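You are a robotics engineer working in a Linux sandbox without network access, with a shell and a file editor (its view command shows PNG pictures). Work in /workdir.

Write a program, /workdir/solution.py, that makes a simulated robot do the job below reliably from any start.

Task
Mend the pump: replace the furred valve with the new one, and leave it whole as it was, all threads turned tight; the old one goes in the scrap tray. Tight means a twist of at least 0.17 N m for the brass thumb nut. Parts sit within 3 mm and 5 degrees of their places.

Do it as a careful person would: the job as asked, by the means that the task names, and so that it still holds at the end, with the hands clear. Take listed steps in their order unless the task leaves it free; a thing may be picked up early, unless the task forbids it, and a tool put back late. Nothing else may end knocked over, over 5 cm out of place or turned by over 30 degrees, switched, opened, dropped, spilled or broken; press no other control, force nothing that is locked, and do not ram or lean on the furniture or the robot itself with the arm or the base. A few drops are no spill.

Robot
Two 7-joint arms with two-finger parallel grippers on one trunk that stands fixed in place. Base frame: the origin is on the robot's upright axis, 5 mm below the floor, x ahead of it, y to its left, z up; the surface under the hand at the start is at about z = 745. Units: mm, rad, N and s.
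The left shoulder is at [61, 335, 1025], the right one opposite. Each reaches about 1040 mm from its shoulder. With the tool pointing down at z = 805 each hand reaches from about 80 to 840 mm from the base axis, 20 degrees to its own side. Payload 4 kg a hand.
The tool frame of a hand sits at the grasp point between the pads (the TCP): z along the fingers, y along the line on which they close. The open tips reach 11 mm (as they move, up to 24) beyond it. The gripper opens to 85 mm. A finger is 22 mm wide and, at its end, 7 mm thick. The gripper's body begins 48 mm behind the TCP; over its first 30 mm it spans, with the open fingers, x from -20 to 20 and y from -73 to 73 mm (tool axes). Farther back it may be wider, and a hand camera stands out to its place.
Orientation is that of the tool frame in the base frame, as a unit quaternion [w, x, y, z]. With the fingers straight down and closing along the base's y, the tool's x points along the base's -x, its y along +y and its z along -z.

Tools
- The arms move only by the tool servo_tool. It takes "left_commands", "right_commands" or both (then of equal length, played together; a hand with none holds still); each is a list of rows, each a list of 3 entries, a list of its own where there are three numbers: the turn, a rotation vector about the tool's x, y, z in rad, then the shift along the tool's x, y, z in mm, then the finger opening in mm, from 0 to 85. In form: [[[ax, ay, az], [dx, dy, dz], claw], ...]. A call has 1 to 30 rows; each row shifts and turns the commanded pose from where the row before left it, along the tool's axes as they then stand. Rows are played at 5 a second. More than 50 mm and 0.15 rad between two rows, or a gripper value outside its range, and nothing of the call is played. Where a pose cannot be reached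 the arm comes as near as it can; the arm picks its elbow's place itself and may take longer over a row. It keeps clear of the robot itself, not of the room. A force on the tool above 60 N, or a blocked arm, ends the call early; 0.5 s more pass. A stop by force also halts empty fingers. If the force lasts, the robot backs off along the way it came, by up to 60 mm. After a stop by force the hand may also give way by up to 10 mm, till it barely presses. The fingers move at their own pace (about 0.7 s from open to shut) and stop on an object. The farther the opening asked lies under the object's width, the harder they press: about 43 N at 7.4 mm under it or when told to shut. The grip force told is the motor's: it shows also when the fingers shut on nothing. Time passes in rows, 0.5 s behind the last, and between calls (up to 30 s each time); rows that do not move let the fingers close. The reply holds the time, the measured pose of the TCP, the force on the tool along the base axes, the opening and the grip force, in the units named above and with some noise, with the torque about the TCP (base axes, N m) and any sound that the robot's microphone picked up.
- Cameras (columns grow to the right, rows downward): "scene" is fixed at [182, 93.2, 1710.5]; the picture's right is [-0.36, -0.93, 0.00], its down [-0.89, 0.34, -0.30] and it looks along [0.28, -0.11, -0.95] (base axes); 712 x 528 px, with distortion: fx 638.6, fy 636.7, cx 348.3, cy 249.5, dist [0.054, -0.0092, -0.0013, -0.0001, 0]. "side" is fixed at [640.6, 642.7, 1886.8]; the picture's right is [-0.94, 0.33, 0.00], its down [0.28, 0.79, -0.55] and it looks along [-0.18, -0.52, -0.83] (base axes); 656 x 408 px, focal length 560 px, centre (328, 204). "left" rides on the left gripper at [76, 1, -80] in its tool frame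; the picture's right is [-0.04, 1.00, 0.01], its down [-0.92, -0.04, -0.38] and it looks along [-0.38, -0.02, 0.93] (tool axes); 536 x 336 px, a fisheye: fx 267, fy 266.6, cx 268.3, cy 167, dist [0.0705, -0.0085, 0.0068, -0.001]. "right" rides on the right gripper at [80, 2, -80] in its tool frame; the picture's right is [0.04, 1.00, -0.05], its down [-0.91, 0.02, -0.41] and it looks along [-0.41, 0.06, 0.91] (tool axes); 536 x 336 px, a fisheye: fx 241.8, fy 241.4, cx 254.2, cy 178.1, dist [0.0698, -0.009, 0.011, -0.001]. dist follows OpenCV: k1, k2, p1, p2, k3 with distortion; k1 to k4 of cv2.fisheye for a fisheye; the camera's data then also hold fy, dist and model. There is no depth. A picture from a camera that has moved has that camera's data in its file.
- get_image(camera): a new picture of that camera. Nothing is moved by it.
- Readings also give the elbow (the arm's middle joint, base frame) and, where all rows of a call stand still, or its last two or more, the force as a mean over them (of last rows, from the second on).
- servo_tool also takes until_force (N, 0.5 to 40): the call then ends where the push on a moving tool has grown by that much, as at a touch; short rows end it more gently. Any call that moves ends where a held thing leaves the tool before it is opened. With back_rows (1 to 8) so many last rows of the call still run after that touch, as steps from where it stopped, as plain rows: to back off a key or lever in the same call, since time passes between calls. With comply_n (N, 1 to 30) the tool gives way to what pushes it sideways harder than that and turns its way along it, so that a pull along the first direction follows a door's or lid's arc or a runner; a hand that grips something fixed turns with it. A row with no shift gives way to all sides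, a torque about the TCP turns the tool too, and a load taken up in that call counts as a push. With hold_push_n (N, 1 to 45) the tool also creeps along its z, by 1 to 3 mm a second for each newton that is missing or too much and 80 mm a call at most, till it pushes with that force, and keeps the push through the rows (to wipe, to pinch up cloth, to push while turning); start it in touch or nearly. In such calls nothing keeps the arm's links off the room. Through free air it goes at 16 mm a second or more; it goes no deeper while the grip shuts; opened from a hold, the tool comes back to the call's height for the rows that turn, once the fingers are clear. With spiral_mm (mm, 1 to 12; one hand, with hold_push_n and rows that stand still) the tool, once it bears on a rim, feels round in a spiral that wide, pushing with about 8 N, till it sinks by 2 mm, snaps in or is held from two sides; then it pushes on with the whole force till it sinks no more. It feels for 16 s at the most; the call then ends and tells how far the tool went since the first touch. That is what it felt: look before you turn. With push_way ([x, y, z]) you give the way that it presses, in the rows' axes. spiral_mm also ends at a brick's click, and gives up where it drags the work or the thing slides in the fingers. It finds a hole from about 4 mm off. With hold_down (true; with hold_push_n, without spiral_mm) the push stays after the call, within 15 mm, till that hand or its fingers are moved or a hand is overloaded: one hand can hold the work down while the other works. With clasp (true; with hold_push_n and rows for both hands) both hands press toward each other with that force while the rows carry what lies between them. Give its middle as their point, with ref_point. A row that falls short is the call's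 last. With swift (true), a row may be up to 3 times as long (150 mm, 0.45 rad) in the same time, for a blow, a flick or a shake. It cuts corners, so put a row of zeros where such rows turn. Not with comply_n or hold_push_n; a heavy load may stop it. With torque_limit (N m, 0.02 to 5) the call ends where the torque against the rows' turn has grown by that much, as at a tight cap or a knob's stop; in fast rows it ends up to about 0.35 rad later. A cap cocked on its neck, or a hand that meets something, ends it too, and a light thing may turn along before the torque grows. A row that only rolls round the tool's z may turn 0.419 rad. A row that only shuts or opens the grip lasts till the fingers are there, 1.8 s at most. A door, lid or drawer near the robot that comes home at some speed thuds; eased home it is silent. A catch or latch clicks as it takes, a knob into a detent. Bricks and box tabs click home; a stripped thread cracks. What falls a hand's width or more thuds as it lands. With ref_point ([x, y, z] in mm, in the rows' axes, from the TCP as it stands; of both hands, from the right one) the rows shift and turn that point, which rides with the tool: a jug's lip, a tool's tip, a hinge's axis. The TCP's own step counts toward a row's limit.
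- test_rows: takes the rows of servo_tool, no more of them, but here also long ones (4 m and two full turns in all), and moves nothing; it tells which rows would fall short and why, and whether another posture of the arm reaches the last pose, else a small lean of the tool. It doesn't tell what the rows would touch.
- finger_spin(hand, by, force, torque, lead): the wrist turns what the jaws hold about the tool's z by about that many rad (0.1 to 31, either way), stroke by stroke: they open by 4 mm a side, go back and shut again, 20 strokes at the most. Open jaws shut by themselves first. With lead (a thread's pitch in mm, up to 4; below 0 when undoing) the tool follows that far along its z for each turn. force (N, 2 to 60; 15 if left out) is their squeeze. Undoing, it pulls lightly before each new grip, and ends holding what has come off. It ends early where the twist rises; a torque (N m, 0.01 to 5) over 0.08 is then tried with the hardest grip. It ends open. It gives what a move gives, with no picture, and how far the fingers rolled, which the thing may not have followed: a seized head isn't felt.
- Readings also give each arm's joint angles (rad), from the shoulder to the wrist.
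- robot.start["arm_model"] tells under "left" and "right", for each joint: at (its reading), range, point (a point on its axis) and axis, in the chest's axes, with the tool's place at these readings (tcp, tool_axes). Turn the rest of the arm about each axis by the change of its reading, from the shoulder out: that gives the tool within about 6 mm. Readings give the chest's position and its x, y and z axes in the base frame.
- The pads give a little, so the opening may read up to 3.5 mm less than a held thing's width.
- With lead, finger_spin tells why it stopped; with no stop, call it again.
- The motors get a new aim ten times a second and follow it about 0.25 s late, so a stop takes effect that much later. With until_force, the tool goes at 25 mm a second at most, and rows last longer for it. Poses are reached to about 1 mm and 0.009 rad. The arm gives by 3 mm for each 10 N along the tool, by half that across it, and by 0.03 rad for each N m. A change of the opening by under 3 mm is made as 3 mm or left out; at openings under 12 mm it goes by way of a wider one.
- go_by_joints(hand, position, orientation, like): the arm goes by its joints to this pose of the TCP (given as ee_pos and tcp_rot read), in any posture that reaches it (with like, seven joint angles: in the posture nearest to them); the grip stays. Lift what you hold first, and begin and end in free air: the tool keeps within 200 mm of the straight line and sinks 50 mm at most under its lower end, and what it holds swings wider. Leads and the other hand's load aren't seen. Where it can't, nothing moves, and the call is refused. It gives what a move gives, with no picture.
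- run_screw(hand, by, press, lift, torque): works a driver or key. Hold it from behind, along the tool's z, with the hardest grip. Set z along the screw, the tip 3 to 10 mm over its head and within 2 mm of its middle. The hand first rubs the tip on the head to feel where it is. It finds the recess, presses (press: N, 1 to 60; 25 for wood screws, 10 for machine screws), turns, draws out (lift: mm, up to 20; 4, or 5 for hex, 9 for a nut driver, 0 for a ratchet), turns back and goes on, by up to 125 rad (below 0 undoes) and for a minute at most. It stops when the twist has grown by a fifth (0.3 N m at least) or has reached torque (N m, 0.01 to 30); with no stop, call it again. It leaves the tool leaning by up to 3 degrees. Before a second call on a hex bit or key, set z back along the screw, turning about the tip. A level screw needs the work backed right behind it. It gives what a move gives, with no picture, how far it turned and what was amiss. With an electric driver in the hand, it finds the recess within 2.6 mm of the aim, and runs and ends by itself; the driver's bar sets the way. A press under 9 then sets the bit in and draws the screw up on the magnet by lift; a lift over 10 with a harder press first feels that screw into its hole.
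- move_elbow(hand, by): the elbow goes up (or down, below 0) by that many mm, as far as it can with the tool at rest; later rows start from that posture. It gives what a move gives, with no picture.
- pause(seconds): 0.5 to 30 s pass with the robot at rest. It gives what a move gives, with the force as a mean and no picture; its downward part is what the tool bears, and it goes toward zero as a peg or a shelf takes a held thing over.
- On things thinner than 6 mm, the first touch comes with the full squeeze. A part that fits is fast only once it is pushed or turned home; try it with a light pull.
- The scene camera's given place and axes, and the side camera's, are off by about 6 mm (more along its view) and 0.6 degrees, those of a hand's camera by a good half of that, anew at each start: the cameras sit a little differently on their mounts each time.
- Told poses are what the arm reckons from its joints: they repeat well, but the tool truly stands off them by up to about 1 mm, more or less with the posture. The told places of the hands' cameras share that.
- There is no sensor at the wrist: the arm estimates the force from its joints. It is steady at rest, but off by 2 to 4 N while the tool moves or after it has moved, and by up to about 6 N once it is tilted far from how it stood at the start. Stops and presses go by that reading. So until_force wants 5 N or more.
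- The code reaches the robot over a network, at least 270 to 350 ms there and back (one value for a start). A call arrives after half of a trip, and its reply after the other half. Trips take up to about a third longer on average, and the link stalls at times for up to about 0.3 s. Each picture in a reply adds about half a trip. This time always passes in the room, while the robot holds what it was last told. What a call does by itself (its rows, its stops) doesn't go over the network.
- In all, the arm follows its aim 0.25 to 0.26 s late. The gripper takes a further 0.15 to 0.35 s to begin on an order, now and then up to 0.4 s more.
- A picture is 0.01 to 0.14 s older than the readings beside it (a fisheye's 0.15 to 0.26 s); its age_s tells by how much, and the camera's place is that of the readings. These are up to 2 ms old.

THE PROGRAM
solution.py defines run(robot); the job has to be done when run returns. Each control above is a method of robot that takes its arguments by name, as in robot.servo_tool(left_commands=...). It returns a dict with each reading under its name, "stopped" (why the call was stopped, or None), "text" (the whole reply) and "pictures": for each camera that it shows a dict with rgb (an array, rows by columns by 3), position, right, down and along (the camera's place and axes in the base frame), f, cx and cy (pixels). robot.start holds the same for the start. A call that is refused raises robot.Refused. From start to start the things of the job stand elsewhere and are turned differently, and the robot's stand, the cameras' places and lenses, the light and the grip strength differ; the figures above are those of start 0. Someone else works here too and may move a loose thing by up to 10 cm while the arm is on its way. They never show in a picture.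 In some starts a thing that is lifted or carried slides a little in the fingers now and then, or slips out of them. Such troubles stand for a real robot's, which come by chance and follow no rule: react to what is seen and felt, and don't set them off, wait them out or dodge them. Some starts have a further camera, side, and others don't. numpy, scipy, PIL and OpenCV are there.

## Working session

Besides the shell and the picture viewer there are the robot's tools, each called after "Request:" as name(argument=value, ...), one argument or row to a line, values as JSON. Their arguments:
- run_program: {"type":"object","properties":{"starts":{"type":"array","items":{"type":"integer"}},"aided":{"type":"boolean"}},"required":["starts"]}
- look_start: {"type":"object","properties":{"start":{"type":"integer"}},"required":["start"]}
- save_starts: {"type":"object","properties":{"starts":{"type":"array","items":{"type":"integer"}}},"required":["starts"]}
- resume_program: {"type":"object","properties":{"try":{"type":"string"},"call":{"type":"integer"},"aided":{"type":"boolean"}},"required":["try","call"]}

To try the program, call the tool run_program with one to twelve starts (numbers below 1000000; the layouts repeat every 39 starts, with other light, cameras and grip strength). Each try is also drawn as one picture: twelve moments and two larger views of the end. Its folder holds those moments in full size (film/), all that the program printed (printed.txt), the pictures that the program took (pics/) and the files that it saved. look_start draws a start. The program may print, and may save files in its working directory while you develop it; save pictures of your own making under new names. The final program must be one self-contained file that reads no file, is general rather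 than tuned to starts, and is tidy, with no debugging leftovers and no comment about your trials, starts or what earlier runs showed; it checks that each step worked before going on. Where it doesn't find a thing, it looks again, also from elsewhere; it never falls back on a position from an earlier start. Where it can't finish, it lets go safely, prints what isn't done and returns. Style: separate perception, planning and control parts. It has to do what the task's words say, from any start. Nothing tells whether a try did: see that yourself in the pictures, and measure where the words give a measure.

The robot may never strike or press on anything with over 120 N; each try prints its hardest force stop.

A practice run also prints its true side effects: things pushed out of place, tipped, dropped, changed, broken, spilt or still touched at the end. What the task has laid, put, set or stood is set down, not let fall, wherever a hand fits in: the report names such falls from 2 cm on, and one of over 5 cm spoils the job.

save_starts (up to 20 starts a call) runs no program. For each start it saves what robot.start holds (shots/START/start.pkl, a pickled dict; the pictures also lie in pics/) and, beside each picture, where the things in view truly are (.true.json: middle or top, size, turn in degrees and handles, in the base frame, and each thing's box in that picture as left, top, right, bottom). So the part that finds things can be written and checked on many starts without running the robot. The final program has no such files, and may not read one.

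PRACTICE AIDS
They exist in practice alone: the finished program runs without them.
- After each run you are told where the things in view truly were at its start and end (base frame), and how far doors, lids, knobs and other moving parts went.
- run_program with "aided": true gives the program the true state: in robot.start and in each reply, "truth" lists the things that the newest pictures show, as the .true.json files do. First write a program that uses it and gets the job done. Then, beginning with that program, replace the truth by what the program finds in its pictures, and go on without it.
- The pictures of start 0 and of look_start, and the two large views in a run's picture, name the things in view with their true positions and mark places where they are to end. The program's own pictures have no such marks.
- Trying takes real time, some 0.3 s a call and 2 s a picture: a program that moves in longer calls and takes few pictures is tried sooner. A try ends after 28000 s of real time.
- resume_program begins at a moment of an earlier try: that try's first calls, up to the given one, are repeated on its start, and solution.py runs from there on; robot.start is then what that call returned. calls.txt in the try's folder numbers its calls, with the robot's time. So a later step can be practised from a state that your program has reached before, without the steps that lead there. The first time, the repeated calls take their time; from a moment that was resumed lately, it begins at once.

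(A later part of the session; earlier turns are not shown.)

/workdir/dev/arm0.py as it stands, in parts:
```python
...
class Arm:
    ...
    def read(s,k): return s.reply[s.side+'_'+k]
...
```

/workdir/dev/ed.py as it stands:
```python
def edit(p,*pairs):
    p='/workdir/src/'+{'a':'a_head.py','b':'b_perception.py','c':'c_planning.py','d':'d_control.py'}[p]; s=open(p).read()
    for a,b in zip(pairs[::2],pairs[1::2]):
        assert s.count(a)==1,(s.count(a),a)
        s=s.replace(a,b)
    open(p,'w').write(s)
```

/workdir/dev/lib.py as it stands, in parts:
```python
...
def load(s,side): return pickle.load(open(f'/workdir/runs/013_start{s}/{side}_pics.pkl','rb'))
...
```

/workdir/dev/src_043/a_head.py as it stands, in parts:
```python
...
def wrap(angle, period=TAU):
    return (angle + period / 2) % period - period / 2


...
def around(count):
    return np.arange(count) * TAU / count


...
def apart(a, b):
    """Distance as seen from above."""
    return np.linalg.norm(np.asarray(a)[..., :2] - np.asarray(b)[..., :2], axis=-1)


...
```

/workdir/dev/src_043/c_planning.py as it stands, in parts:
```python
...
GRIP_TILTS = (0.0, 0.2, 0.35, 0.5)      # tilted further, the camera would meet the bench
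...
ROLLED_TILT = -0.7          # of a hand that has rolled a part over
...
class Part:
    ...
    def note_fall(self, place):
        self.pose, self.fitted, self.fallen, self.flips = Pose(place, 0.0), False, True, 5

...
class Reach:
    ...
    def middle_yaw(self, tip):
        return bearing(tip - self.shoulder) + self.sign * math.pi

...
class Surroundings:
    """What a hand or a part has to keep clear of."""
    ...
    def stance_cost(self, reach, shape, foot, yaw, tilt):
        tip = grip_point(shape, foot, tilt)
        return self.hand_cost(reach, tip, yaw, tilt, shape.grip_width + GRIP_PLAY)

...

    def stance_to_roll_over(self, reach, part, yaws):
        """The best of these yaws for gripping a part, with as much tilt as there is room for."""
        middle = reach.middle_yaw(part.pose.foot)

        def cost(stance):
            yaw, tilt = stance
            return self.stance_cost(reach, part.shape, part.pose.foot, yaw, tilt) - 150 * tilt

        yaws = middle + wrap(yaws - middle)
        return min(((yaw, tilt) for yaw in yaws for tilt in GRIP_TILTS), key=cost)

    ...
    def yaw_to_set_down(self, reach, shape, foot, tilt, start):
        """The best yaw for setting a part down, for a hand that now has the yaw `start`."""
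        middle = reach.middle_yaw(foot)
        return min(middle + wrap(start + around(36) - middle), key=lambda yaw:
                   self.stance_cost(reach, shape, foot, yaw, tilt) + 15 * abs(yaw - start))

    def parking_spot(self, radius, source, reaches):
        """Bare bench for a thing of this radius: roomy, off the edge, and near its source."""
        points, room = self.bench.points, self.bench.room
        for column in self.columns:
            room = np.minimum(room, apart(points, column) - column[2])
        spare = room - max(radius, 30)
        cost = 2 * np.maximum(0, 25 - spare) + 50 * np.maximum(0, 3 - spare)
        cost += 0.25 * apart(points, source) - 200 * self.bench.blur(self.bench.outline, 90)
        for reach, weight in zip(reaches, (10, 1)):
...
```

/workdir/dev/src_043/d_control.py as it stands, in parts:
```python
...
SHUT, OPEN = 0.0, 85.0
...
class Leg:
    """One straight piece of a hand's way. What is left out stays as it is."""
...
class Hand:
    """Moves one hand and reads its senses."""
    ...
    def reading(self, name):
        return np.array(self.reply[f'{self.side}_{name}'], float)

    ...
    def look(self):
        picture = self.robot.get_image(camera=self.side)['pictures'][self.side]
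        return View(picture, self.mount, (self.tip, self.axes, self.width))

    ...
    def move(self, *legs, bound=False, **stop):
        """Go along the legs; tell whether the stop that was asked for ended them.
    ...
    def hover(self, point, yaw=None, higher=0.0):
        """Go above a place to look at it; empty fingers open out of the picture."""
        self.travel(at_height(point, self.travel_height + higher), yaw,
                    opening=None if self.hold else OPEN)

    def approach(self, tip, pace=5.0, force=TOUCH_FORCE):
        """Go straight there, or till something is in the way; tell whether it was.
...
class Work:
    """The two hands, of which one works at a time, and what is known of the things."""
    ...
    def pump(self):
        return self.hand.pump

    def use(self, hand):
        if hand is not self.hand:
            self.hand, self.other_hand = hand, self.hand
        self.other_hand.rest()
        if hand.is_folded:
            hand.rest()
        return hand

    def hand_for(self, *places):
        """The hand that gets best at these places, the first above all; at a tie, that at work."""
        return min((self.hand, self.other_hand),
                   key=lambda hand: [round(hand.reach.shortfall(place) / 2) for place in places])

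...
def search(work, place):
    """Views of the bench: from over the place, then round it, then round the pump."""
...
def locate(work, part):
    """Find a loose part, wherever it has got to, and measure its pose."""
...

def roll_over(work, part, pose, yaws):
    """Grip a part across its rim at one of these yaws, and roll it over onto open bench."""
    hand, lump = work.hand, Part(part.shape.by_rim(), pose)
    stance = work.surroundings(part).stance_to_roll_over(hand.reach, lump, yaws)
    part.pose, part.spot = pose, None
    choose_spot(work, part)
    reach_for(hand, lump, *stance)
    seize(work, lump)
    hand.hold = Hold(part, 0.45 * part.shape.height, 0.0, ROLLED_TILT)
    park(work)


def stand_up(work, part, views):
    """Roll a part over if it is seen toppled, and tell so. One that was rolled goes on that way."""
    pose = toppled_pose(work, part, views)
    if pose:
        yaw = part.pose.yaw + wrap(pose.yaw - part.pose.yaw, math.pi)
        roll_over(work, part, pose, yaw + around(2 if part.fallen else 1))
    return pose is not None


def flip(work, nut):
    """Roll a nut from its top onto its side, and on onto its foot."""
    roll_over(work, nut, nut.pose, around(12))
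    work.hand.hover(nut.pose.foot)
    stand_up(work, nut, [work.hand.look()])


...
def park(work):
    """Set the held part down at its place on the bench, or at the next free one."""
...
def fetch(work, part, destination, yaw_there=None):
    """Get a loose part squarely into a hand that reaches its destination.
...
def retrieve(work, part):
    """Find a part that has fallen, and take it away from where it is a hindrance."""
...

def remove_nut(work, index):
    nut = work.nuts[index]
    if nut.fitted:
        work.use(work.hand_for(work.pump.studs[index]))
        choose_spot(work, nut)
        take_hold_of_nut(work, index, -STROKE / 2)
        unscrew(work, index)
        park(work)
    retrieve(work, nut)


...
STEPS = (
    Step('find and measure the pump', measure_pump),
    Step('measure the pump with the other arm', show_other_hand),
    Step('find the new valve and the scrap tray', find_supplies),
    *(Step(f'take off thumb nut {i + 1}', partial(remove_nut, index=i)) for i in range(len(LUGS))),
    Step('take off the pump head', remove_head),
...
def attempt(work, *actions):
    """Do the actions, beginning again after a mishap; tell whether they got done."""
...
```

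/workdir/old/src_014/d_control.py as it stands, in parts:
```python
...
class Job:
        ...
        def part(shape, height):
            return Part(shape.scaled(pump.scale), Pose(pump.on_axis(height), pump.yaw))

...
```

```bash
cd /workdir && cat > dev/pc.py <<'E'
import cv2,numpy as np,glob,json,sys,os
def picmap(run):
    d=f'/workdir/runs/{run}/'
    fs=sorted((f for f in glob.glob(d+'pics/*.png') if not os.path.basename(f).startswith('000')),key=lambda f:int(os.path.basename(f).split('_')[0]))
    cs=[int(l.split()[0]) for l in open(d+'calls.txt') if 'get_image' in l]
    return dict(zip(cs,fs))
if __name__=='__main__':
    m=picmap(sys.argv[1]); ims=[]
    for n in map(int,sys.argv[2:]):
        f=m[n]; im=cv2.imread(f); cv2.putText(im,str(n),(5,20),0,0.6,(0,255,0),2); ims.append(im)
        j=json.load(open(f[:-3]+'json')); print(n,f[-9:],j['position'],j['along'])
    while len(ims)%3: ims.append(ims[0]*0)
    cv2.imwrite('/workdir/dev/a.png',np.vstack([np.hstack(ims[i:i+3]) for i in range(0,len(ims),3)]))
E
python dev/pc.py 043_start35116 358 365 373 376 389 391 393 403 476 479 488 490
```

```text
358 _left.png [398.1, 154.3, 893.0] [0.249, -0.3272, -0.9115]
365 _left.png [399.0, 154.3, 1006.1] [0.2449, -0.3247, -0.9135]
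373 _left.png [379.4, 135.0, 892.7] [-0.1585, -0.3801, -0.9113]
376 _left.png [361.0, 91.7, 1006.2] [0.4079, -0.0033, -0.913]
389 _left.png [524.2, 103.4, 1005.5] [-0.3912, -0.1262, -0.9116]
391 _left.png [421.1, 86.8, 1006.4] [0.4085, -0.0109, -0.9127]
393 _left.png [360.6, 97.9, 1006.1] [0.4094, -0.0102, -0.9123]
403 _left.png [519.0, 104.6, 1005.6] [-0.4018, -0.1097, -0.9091]
476 _left.png [422.8, 87.3, 1006.2] [0.4062, -0.0063, -0.9138]
479 _left.png [423.1, 222.6, 1005.8] [0.3189, -0.2563, -0.9125]
488 _left.png [517.4, 108.4, 1005.9] [-0.3941, -0.1278, -0.9101]
490 _left.png [414.9, 169.6, 1065.6] [0.136, -0.3857, -0.9125]
```

View /workdir/dev/a.png

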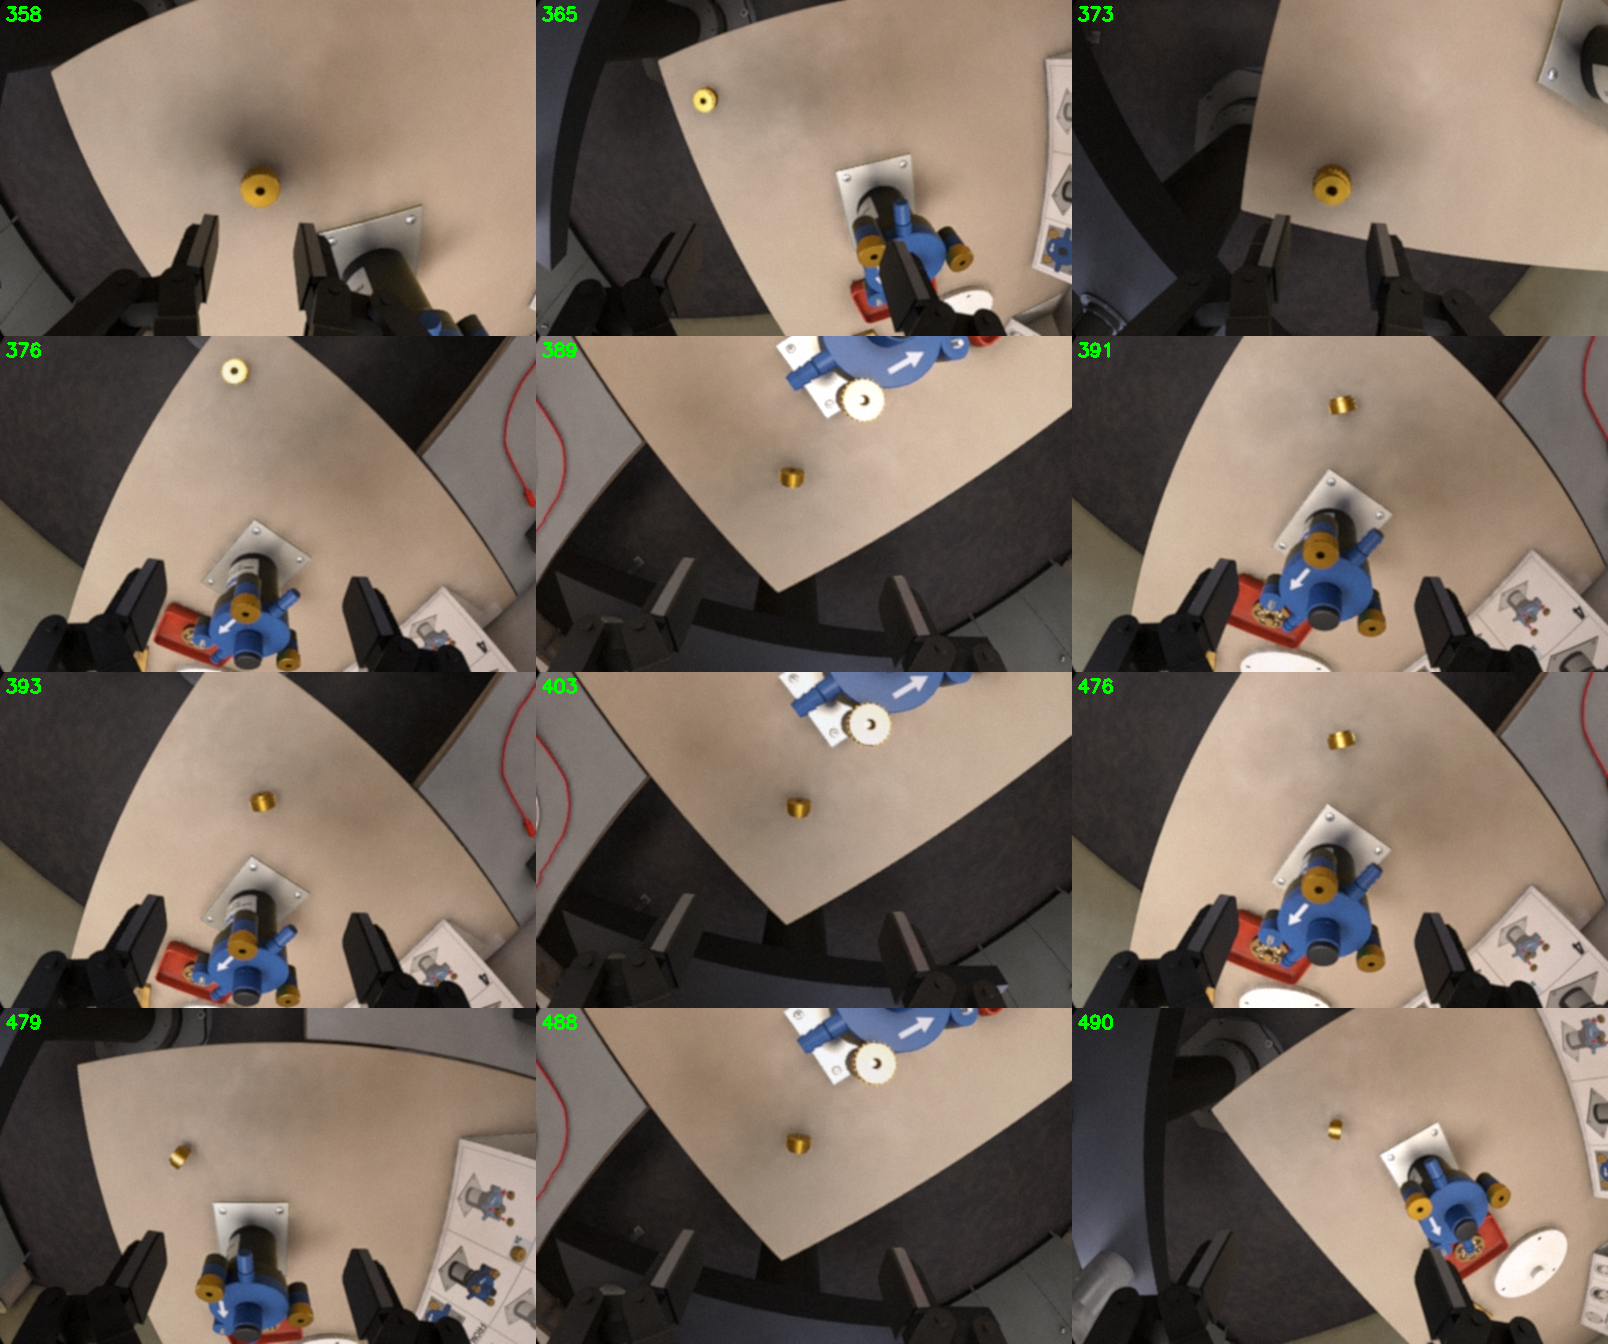

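```bash
cd /workdir && cat dev/build.sh && cat > dev/x11.py <<'E'

def _run(robot):
    hand=Hand(robot,'left')
    print('tip',hand.tip,'yaw',hand.yaw,'tilt',hand.goal_tilt,'mid',hand.reach.middle_yaw(hand.tip),'F',hand.reading('ft_force'),'q',hand.reading('joint angles'))
    hand.look()
    print([(t['name'],t['centre'],t['yaw'],t['tilt']) for t in robot.get_image(camera='left')['truth'] if 'brass' in t['name']])
    tip=hand.goal+55*hand.aim_axes[:,2]
    print('goal',tip)
    hand.move(Leg(to=tip-(23.4+8)*hand.aim_axes[:,2],pace=15))
    print(hand.approach(tip),hand.tip)
    hand.move(Leg(rise=2))
    hand.look()
    hand.move(Leg(opening=SHUT),bound=True)
    print(hand.width)
    hand.look()
E
sh dev/build.sh dev/x11.py
```

```text
cd /workdir; cat src/a_*.py src/b_*.py src/c_*.py src/d_*.py > solution.py
if [ "$1" != final ]; then cat dev/shim.py $@ >> solution.py; fi
python3 -c "import solution"; python3 -m pyflakes solution.py 2>/dev/null; wc -l solution.py
1991 solution.py
```

Request:
resume_program(
  try="043_start35116",
  call=394,
  aided=true,
)

```text
start 35116: the program ran to its end; ended at 1110 s after 8 calls; force stops 0; side effects: none; picture: runs/044_start35116/film.png
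truly, at the start (base frame, mm): valve middle [553.0, -67.0, 743.0], turned 74.0 degrees; pump head middle [584.0, 73.0, 848.0], turned -40.0 degrees; brass thumb nut middle [610.0, 104.0, 848.0], turned 85.0 degrees; brass thumb nut middle [529.0, 68.0, 847.0], turned 156.0 degrees; brass thumb nut middle [589.0, 17.0, 847.0], turned -40.0 degrees; pump scrap top [707.0, -32.0, 735.0], turned -31.0 degrees
truly, at the end (base frame, mm): valve middle [579.0, 66.0, 831.0], turned 80.0 degrees; pump head middle [585.0, 73.0, 848.0], turned -40.0 degrees; brass thumb nut middle [610.0, 104.0, 847.0], turned 62.0 degrees; brass thumb nut middle [529.0, 68.0, 847.0], turned 67.0 degrees; brass thumb nut middle [436.0, 88.0, 743.0], turned -80.0 degrees; furred valve middle [707.0, -30.0, 747.0], turned -45.0 degrees; pump scrap top [707.0, -32.0, 735.0], turned -31.0 degrees; scrap tray middle [707.0, -32.0, 743.0], turned -31.0 degrees; red plug middle [485.0, 492.0, 737.0], turned -40.0 degrees; spacer tube middle [777.0, -170.0, 781.0], turned -23.0 degrees
tip [454.6  91.7 878.8] yaw 3.2839181056692697 tilt 0.3508219803175691 mid 2.5983566338045625 F [ 1.5 -1.6 -0.4] q [ 0.   0.9 -0.8  1.3  0.3  1.4 -0.9]
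[('brass thumb nut', [610.0, 104.0, 847.0], 62.0, 0), ('brass thumb nut', [529.0, 68.0, 847.0], 67.0, 0), ('brass thumb nut', [436.0, 88.0, 743.0], -80.0, 90)]
goal [435.9  89.  827.1]
False [436.7  88.5 826.9]
0.0
real 6 s, clock 1109, calls 8
```

Request:
resume_program(
  try="043_start35116",
  call=395,
  aided=true,
)

```text
start 35116: the program ran to its end; ended at 1113 s after 10 calls; force stops 0; side effects: none; picture: runs/045_start35116/film.png
truly, at the start (base frame, mm): valve middle [553.0, -67.0, 743.0], turned 74.0 degrees; pump head middle [584.0, 73.0, 848.0], turned -40.0 degrees; brass thumb nut middle [610.0, 104.0, 848.0], turned 85.0 degrees; brass thumb nut middle [529.0, 68.0, 847.0], turned 156.0 degrees; brass thumb nut middle [589.0, 17.0, 847.0], turned -40.0 degrees; pump scrap top [707.0, -32.0, 735.0], turned -31.0 degrees
truly, at the end (base frame, mm): valve middle [579.0, 66.0, 831.0], turned 80.0 degrees; pump head middle [585.0, 73.0, 848.0], turned -40.0 degrees; brass thumb nut middle [610.0, 104.0, 847.0], turned 62.0 degrees; brass thumb nut middle [529.0, 68.0, 847.0], turned 68.0 degrees; brass thumb nut middle [436.0, 88.0, 743.0], turned -80.0 degrees; furred valve middle [707.0, -30.0, 747.0], turned -45.0 degrees; pump scrap top [707.0, -32.0, 735.0], turned -31.0 degrees; scrap tray middle [707.0, -32.0, 743.0], turned -31.0 degrees; red plug middle [485.0, 492.0, 737.0], turned -40.0 degrees; spacer tube middle [777.0, -170.0, 781.0], turned -23.0 degrees; leaflet middle [844.0, 322.0, 854.0], turned -34.0 degrees
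tip [454.9  91.6 786.7] yaw 3.2839181056692706 tilt 0.3508219803175691 mid 2.5985072223809866 F [ 1.   0.8 -0.9] q [ 0.   1.  -0.7  1.4  0.4  1.2 -0.9]
[('brass thumb nut', [610.0, 104.0, 847.0], 62.0, 0), ('brass thumb nut', [529.0, 68.0, 847.0], 67.0, 0), ('brass thumb nut', [436.0, 88.0, 743.0], -80.0, 90)]
goal [436.2  88.9 735. ]
True [449.7  90.3 765.4]
0.0
real 16 s, clock 1112, calls 10
```

```bash
cd /workdir && cut -c1-260 runs/045_start35116/log.txt
```

```text
   1    0.0    PIC 0 _run [('brass t', [436.0, 88.0, 743.0], -80.0, 90)]
   3 1105.5     . l 2 [449.1  90.4 766.5] y-172 l19.2 F [4.9 0.2 3.6] T -0.09 w 38.3 g 0.0 q [ 0.   1.  -0.7  1.5  0.4  1.1 -0.9]
   4 1106.8     . l 2 [448.7  90.8 766.4] y-172 l19.1 F [ 3.7 -0.9  2.8] T -0.13 w 38.3 g 0.0 q [ 0.   1.  -0.7  1.5  0.4  1.1 -0.9]
   4 1106.8  > approach [436.2 88.9 735. ]
   5 1108.1      . l 7 [449.4  90.  765.8] y-172 l18.7 F [ 2.5 -3.5 -2.6] T -0.23 w 38.3 g 0.1 q [ 0.   1.  -0.7  1.5  0.4  1.1 -0.9] stopped in row 2 (left hand): the force on the tool changed by as much as was asked; the commanded pose now li
   6 1109.4      . l 7 [449.7  90.3 765.4] y-172 l18.5 F [ 1.7 -1.7 -1.1] T -0.12 w 38.3 g 0.1 q [ 0.   1.  -0.7  1.5  0.4  1.1 -0.9] stopped in row 2 (left hand): the force on the tool changed by as much as was asked; the commanded pose now li
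   6 1109.4  < approach True
   7 1110.4     . l 1 [449.2  90.  767.3] y-172 l18.5 F [ 0.5 -1.4 -3. ] T -0.1 w 38.3 g 0.0 q [ 0.   1.  -0.7  1.5  0.4  1.1 -0.9]
   8 1110.4    PIC 1 _run [('brass t', [436.0, 88.0, 743.0], -80.0, 90)]
   9 1112.5     . l 1 [449.2  90.1 767.3] y-172 l19.1 F [ 2.3 -0.3 -2.8] T -0.07 w 0.0 g 28.3 q [ 0.   1.  -0.7  1.5  0.4  1.1 -0.9]
  10 1112.5    PIC 2 _run [('brass t', [436.0, 88.0, 743.0], -80.0, 90)]
```

```bash
cd /workdir && ls runs/045_start35116/film runs/045_start35116/pics && python - <<'E'
import cv2,numpy as np,glob
f=sorted(glob.glob('runs/045_start35116/film/*'))
a=cv2.imread(f[-1]); print(f[-1],a.shape)
ps=[cv2.imread(p) for p in sorted(glob.glob('runs/045_start35116/pics/*left.png'))[-3:-1]]
b=np.vstack(ps); a=cv2.resize(a,(int(a.shape[1]*b.shape[0]/a.shape[0]),b.shape[0]))
cv2.imwrite('dev/a.png',np.hstack([a,b]))
E
python - <<'E'
import json,glob
for p in sorted(glob.glob('/workdir/runs/045_start35116/pics/*left.json'))[-3:]: print(json.load(open(p))['position'])
E
```

```text
runs/045_start35116/film:
00_1094s.png
01_1094s.png
02_1094s.png
03_1094s.png
04_1094s.png
05_1094s.png
06_1113s.png
07_1113s.png
08_1113s.png
09_1113s.png
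10_1113s.png
11_1113s.png

runs/045_start35116/pics:
450_left.json
450_left.png
451_left.json
451_left.png
457_left.json
457_left.png
459_left.json
459_left.png
runs/045_start35116/film/11_1113s.png (400, 640, 3)
[567.1, 112.2, 856.6]
[559.4, 111.2, 840.3]
[559.8, 111.4, 839.3]
```

View /workdir/dev/a.png

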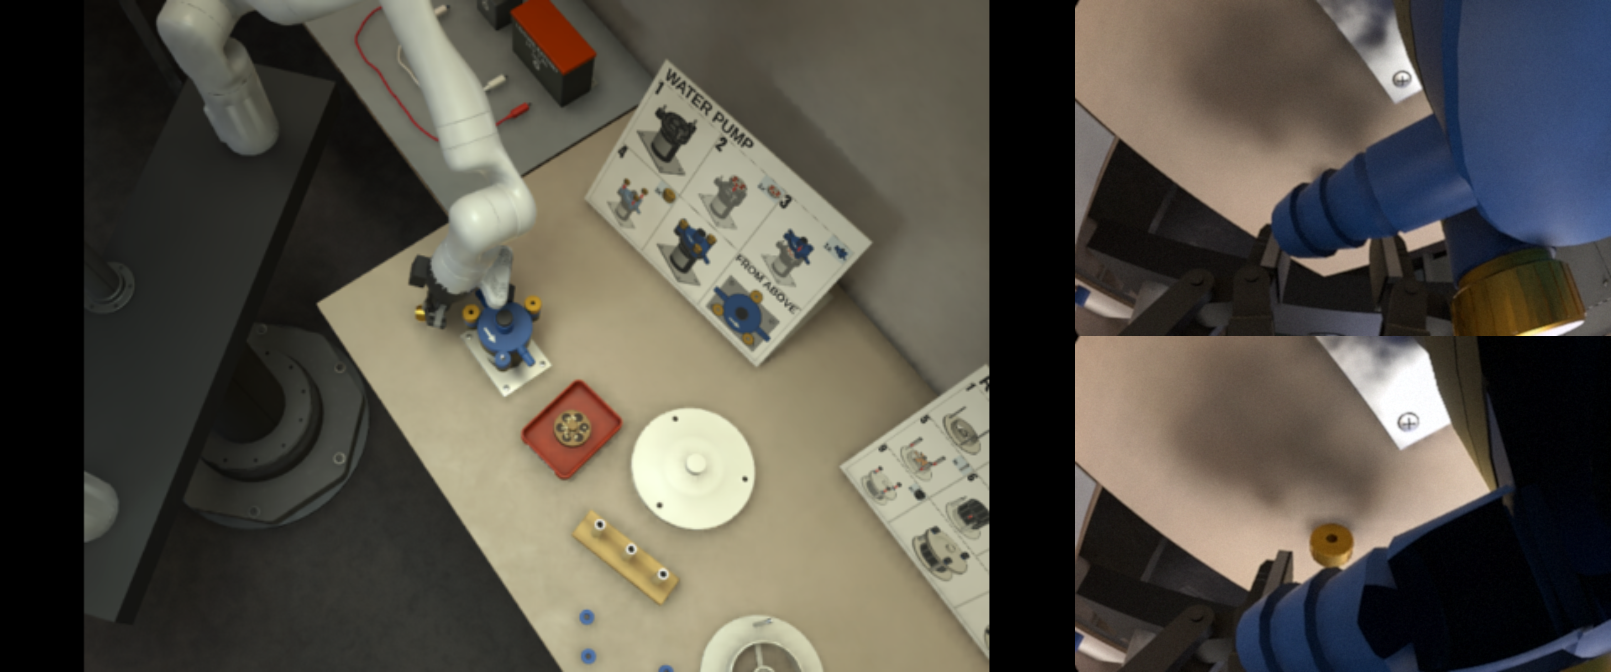

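```bash
cd /workdir && cat dev/ed.py && cat > dev/t9.py <<'E'
import glob,re,numpy as np,sys
def vec(s): return np.array([float(x) for x in s.split()])
for f in sorted(glob.glob('/workdir/runs/0*/log.txt')):
    if int(f.split('/')[3][:3])<int(sys.argv[1]): continue
    L=open(f).read().split('\n')
    for i,l in enumerate(L):
        if 'slipped out' in l and 'slipped out' not in L[i-1] and 'thumb nut' in l:
            j=max(k for k in range(i) if re.search(r' \. [lr] \d+ \[',L[k]))
            tip=vec(re.search(r'\[([^\]]*)\]',L[j]).group(1))
            ctx=[x.split('!')[1].split()[0] for x in L[i:i+6] if '!' in x and 'slipped' in x]
            land=None
            for k in range(i,len(L)):
                m=re.search(r'< (measure|toppled_pose) Pose\(\[([^\]]*)\]',L[k])
                if m: land=vec(m.group(2)); kind=m.group(1); break
            print(f.split('/')[3],ctx[-1][:6],'w',re.search(r' w ([\d.]+)',L[j]).group(1),'lost' if land is None else 'h %4.0f d %4.0f %s'%(tip[2]-land[2],np.linalg.norm((tip-land)[:2]),kind[:4]))
E
python dev/t9.py 20
```

```text
def edit(p,*pairs):
    p='/workdir/src/'+{'a':'a_head.py','b':'b_perception.py','c':'c_planning.py','d':'d_control.py'}[p]; s=open(p).read()
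    for a,b in zip(pairs[::2],pairs[1::2]):
        assert s.count(a)==1,(s.count(a),a)
        s=s.replace(a,b)
    open(p,'w').write(s)
021_start16 park w 0.0 lost
021_start16 park w 0.0 lost
021_start16 park w 0.0 lost
021_start20 park w 0.0 h  158 d  134 meas
021_start20 park w 0.0 h  158 d  240 meas
021_start20 park w 0.0 h  158 d  287 meas
021_start31 park w 0.0 h  127 d  227 meas
021_start31 park w 0.0 h  149 d  134 meas
021_start31 park w 0.0 h  127 d  288 meas
021_start32 park w 0.0 h  158 d  139 meas
021_start32 park w 0.0 h  110 d  247 meas
021_start32 park w 0.0 h  157 d  246 meas
021_start33 park w 0.0 h  149 d  103 meas
021_start33 park w 0.0 h  104 d  305 meas
021_start33 park w 0.0 h  126 d  285 meas
021_start34 park w 0.0 h  150 d  248 meas
021_start34 park w 0.0 h  150 d   91 meas
021_start34 park w 0.0 h  105 d  240 meas
021_start35 park w 0.0 h  148 d  142 meas
021_start35 park w 0.0 h  104 d  249 meas
021_start35 park w 0.0 h  126 d  293 meas
021_start37 park w 0.0 h  157 d  251 meas
021_start37 park w 0.0 h  110 d  188 meas
021_start37 park w 0.0 h  157 d   97 meas
022_start26 start_ w 0.0 h  153 d  152 meas
022_start6 start_ w 0.0 h  156 d  103 meas
022_start747 park w 0.0 h   15 d    6 meas
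022_start747 start_ w 0.0 lost
023_start23 turn_o w 0.0 h  165 d  157 meas
024_start27 park w 0.0 h  112 d  122 meas
024_start31 turn_o w 0.0 h   42 d    9 meas
026_start3900 start_ w 0.0 h  120 d   69 meas
026_start3911 park w 0.0 h   44 d   43 meas
026_start3911 start_ w 0.0 h  133 d  111 topp
026_start3914 park w 0.0 h   14 d    6 meas
027_start10 fetch w 0.0 h   54 d   14 topp
027_start10 fetch w 0.0 h   44 d  129 meas
028_start10 approa w 0.0 h   20 d    3 meas
028_start4 fetch w 0.0 h   61 d   33 meas
031_start7825 park w 0.0 h   24 d    0 meas
031_start7825 start_ w 0.0 h  156 d  149 topp
031_start7827 unscre w 0.0 h  129 d   80 meas
031_start7829 unscre w 0.0 h  126 d   82 meas
032_start7825 start_ w 0.0 h  156 d   59 meas
035_start19526 start_ w 0.0 h  122 d  508 topp
036_start23403 park w 0.0 h  123 d   52 meas
036_start23403 start_ w 0.0 h  154 d   97 topp
039_start27302 park w 0.0 h  105 d  110 meas
039_start27302 start_ w 0.0 h  111 d   65 meas
041_start27321 start_ w 0.0 h  156 d    2 meas
041_start27324 park w 0.0 h   44 d   61 meas
041_start27324 start_ w 0.0 h   90 d   10 meas
041_start27329 start_ w 0.0 h  109 d   66 meas
```

```bash
cd /workdir/dev && python - <<'E'
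from ed import edit
edit('c',
'''    def stance_to_roll_over(self, reach, part, yaws):
        """The best of these yaws for gripping a part, with as much tilt as there is room for."""
        middle = reach.middle_yaw(part.pose.foot)

        def cost(stance):
            yaw, tilt = stance
            return self.stance_cost(reach, part.shape, part.pose.foot, yaw, tilt) - 150 * tilt

        yaws = middle + wrap(yaws - middle)
''','''    def stance_to_roll_over(self, reach, part, ways, onward):
        """The best of so many yaws for gripping a part, with as much tilt as there is room for.

        With `onward`, that is the part's own yaw, unless the hand would meet something there.
        """
        pose = part.pose
        middle = reach.middle_yaw(pose.foot)

        def cost(stance):
            yaw, tilt = stance
            return (self.stance_cost(reach, part.shape, pose.foot, yaw, tilt) - 150 * tilt
                    + 130 * onward * abs(wrap(yaw - pose.yaw)))

        yaws = middle + wrap(pose.yaw + around(ways) - middle)
''',
'''        """The best yaw for setting a part down, for a hand that now has the yaw `start`."""
        middle = reach.middle_yaw(foot)
        return min(middle + wrap(start + around(36) - middle), key=lambda yaw:
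                   self.stance_cost(reach, shape, foot, yaw, tilt) + 15 * abs(yaw - start))
''','''        """The best yaw for setting a part down, for a hand that now has the yaw `start`.

        A part that is being rolled over needs room for the next grip, too.
        """
        middle = reach.middle_yaw(foot)
        tilts = (tilt, GRIP_TILTS[-2]) if tilt == ROLLED_TILT else (tilt,)

        def cost(yaw):
            return 15 * abs(yaw - start) + sum(
                self.stance_cost(reach, shape, foot, yaw, each) for each in tilts)

        return min(middle + wrap(start + around(36) - middle), key=cost)
''')
edit('d',
'''def roll_over(work, part, pose, yaws):
    """Grip a part across its rim at one of these yaws, and roll it over onto open bench."""
''','''def roll_over(work, part, pose, ways, onward):
    """Grip a part across its rim in one of so many ways, and roll it over onto open bench."""
''',
'stance_to_roll_over(hand.reach, lump, yaws)','stance_to_roll_over(hand.reach, lump, ways, onward)',
'''        yaw = part.pose.yaw + wrap(pose.yaw - part.pose.yaw, math.pi)
        roll_over(work, part, pose, yaw + around(2 if part.fallen else 1))
''','''        pose.yaw = part.pose.yaw + wrap(pose.yaw - part.pose.yaw, math.pi)
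        roll_over(work, part, pose, ways=2, onward=not part.fallen)
''',
'roll_over(work, nut, nut.pose, around(12))','roll_over(work, nut, nut.pose, ways=12, onward=False)',
'''def remove_nut(work, index):
    nut = work.nuts[index]
''','''def remove_nut(work, index):
    """Take a nut off. One that gets lost doesn't hold up the work; it is sought again later."""
    nut = work.nuts[index]
''',
'''        park(work)
    retrieve(work, nut)
''','''        park(work)
    attempt(work, free_hand, partial(retrieve, part=nut))
''')
E
cd /workdir; ls dev/x*.py; cat dev/x10.py; grep -l flip dev/x*.py
```

```text
dev/x1.py
dev/x10.py
dev/x11.py
dev/x2.py
dev/x3.py
dev/x4.py
dev/x5.py
dev/x6.py
dev/x7.py
dev/x8.py
dev/x9.py


_th=take_hold; _done=[]
def take_hold(work,part,yaw):
    if part is work.head and not _done and int(work.pump.foot[0]/20)%2:
        _done.append(1); s=part.shape; part.shape=replace(s,grip_height=s.grip_height+15); print('high grip')
        try: _th(work,part,yaw)
        finally: part.shape=s
        work.hand.hold.height-=15
    else: _th(work,part,yaw)
dev/x6.py
dev/x9.py
```

```bash
cd /workdir; cat dev/x6.py; echo -------; cat dev/x9.py
```

```text
def _state(w,part):
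    h=w.hand
    h.hover(part.pose.foot)
    return [(t['centre'],t['tilt']) for t in w.robot.get_image(camera=h.side)['truth'] if t['name']=='brass thumb nut' and apart(t['centre'],part.pose.foot)<90 and t['centre'][2]<800]
_ro=roll_over
def roll_over(w,part,pose,yaws):
    _ro(w,part,pose,yaws); print(' rolled',[(round(float(apart(c,part.pose.foot))),t) for c,t in _state(w,part)],end=' ')
def _run(robot):
    w=Work(robot)
    for st in STEPS[:4]: attempt(w,free_hand,st.action)
    nut=w.nuts[0]
    def spoil(w):
        w.use(w.hand_for(nut.pose.foot)); locate(w,nut); flip(w,nut); print('spoilt')
    attempt(w,free_hand,spoil)
    nut.note_fall(nut.pose.foot)
    def back(w):
        fetch(w,nut,w.pump.studs[0]); park(w)
    print('RESULT',attempt(w,free_hand,back),_state(w,nut))
    withdraw(w)
-------


def _shift_tray(work):
    if getattr(work,'shifted',0): return
    work.use(work.hand_for(work.tray.foot)); locate_tray(work)
    rng=np.random.default_rng(int(work.tray.foot[0]*10)); turn=np.radians(rng.uniform(-35,35)); t=work.tray
    def room(s):
        C=np.array(tray_columns(Pose(t.foot+s,t.yaw+turn)))[:,[0,1,3]]
        C=C[(abs((C-t.foot)@rotation(t.yaw*UP))[:,:2]>np.flip(TRAY_SIZE)/2+30).any(1)]
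        return work.bench.value(work.bench.room,C).min()+0.02*rng.uniform(0,200)
    s=max(60*heading(around(16)),key=room); print('shift',s,np.degrees(turn))
    work.shifted=1; slide_tray(work,s,turn)
def _report(work): print('off',work.tray.foot-work.tray_home.foot,np.degrees(wrap(work.tray.yaw-work.tray_home.yaw,math.pi)))
def _valve_in(work):
    fetch(work,work.new_valve,work.tray.foot); lay_in_tray(work)
STEPS=(*STEPS[:3],Step('v',_valve_in),Step('shift',_shift_tray),STEPS[-2],Step('r',_report))
```

```bash
cd /workdir; cat > dev/x12.py <<'E'

def _state(w,part):
    h=w.hand
    h.hover(part.pose.foot)
    return [(t['centre'],t['tilt']) for t in w.robot.get_image(camera=h.side)['truth'] if t['name']=='brass thumb nut' and apart(t['centre'],part.pose.foot)<90 and t['centre'][2]<800]
_sr=Surroundings.stance_to_roll_over
def _sr2(self,reach,part,ways,onward):
    y,t=_sr(self,reach,part,ways,onward)
    print(' [%d %s back%d tilt%.2f c%.0f]'%(ways,onward,abs(wrap(y-part.pose.yaw))>2 and ways==2,t,self.stance_cost(reach,part.shape,part.pose.foot,y,t)),end='')
    return y,t
Surroundings.stance_to_roll_over=_sr2
_ro=roll_over
def roll_over(w,part,pose,**k):
    _ro(w,part,pose,**k); print(' rolled',[t for c,t in _state(w,part)],end=' ')
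def _run(robot):
    w=Work(robot)
    for st in STEPS[:4]: attempt(w,free_hand,st.action)
    nut=w.nuts[0]
    def spoil(w):
        w.use(w.hand_for(nut.pose.foot)); locate(w,nut); flip(w,nut); print('spoilt')
    attempt(w,free_hand,spoil)
    nut.note_fall(nut.pose.foot)
    def back(w):
        fetch(w,nut,w.pump.studs[0]); park(w)
    print('RESULT',attempt(w,free_hand,back),_state(w,nut))
E
sh dev/build.sh dev/x12.py
```

```text
2015 solution.py
```

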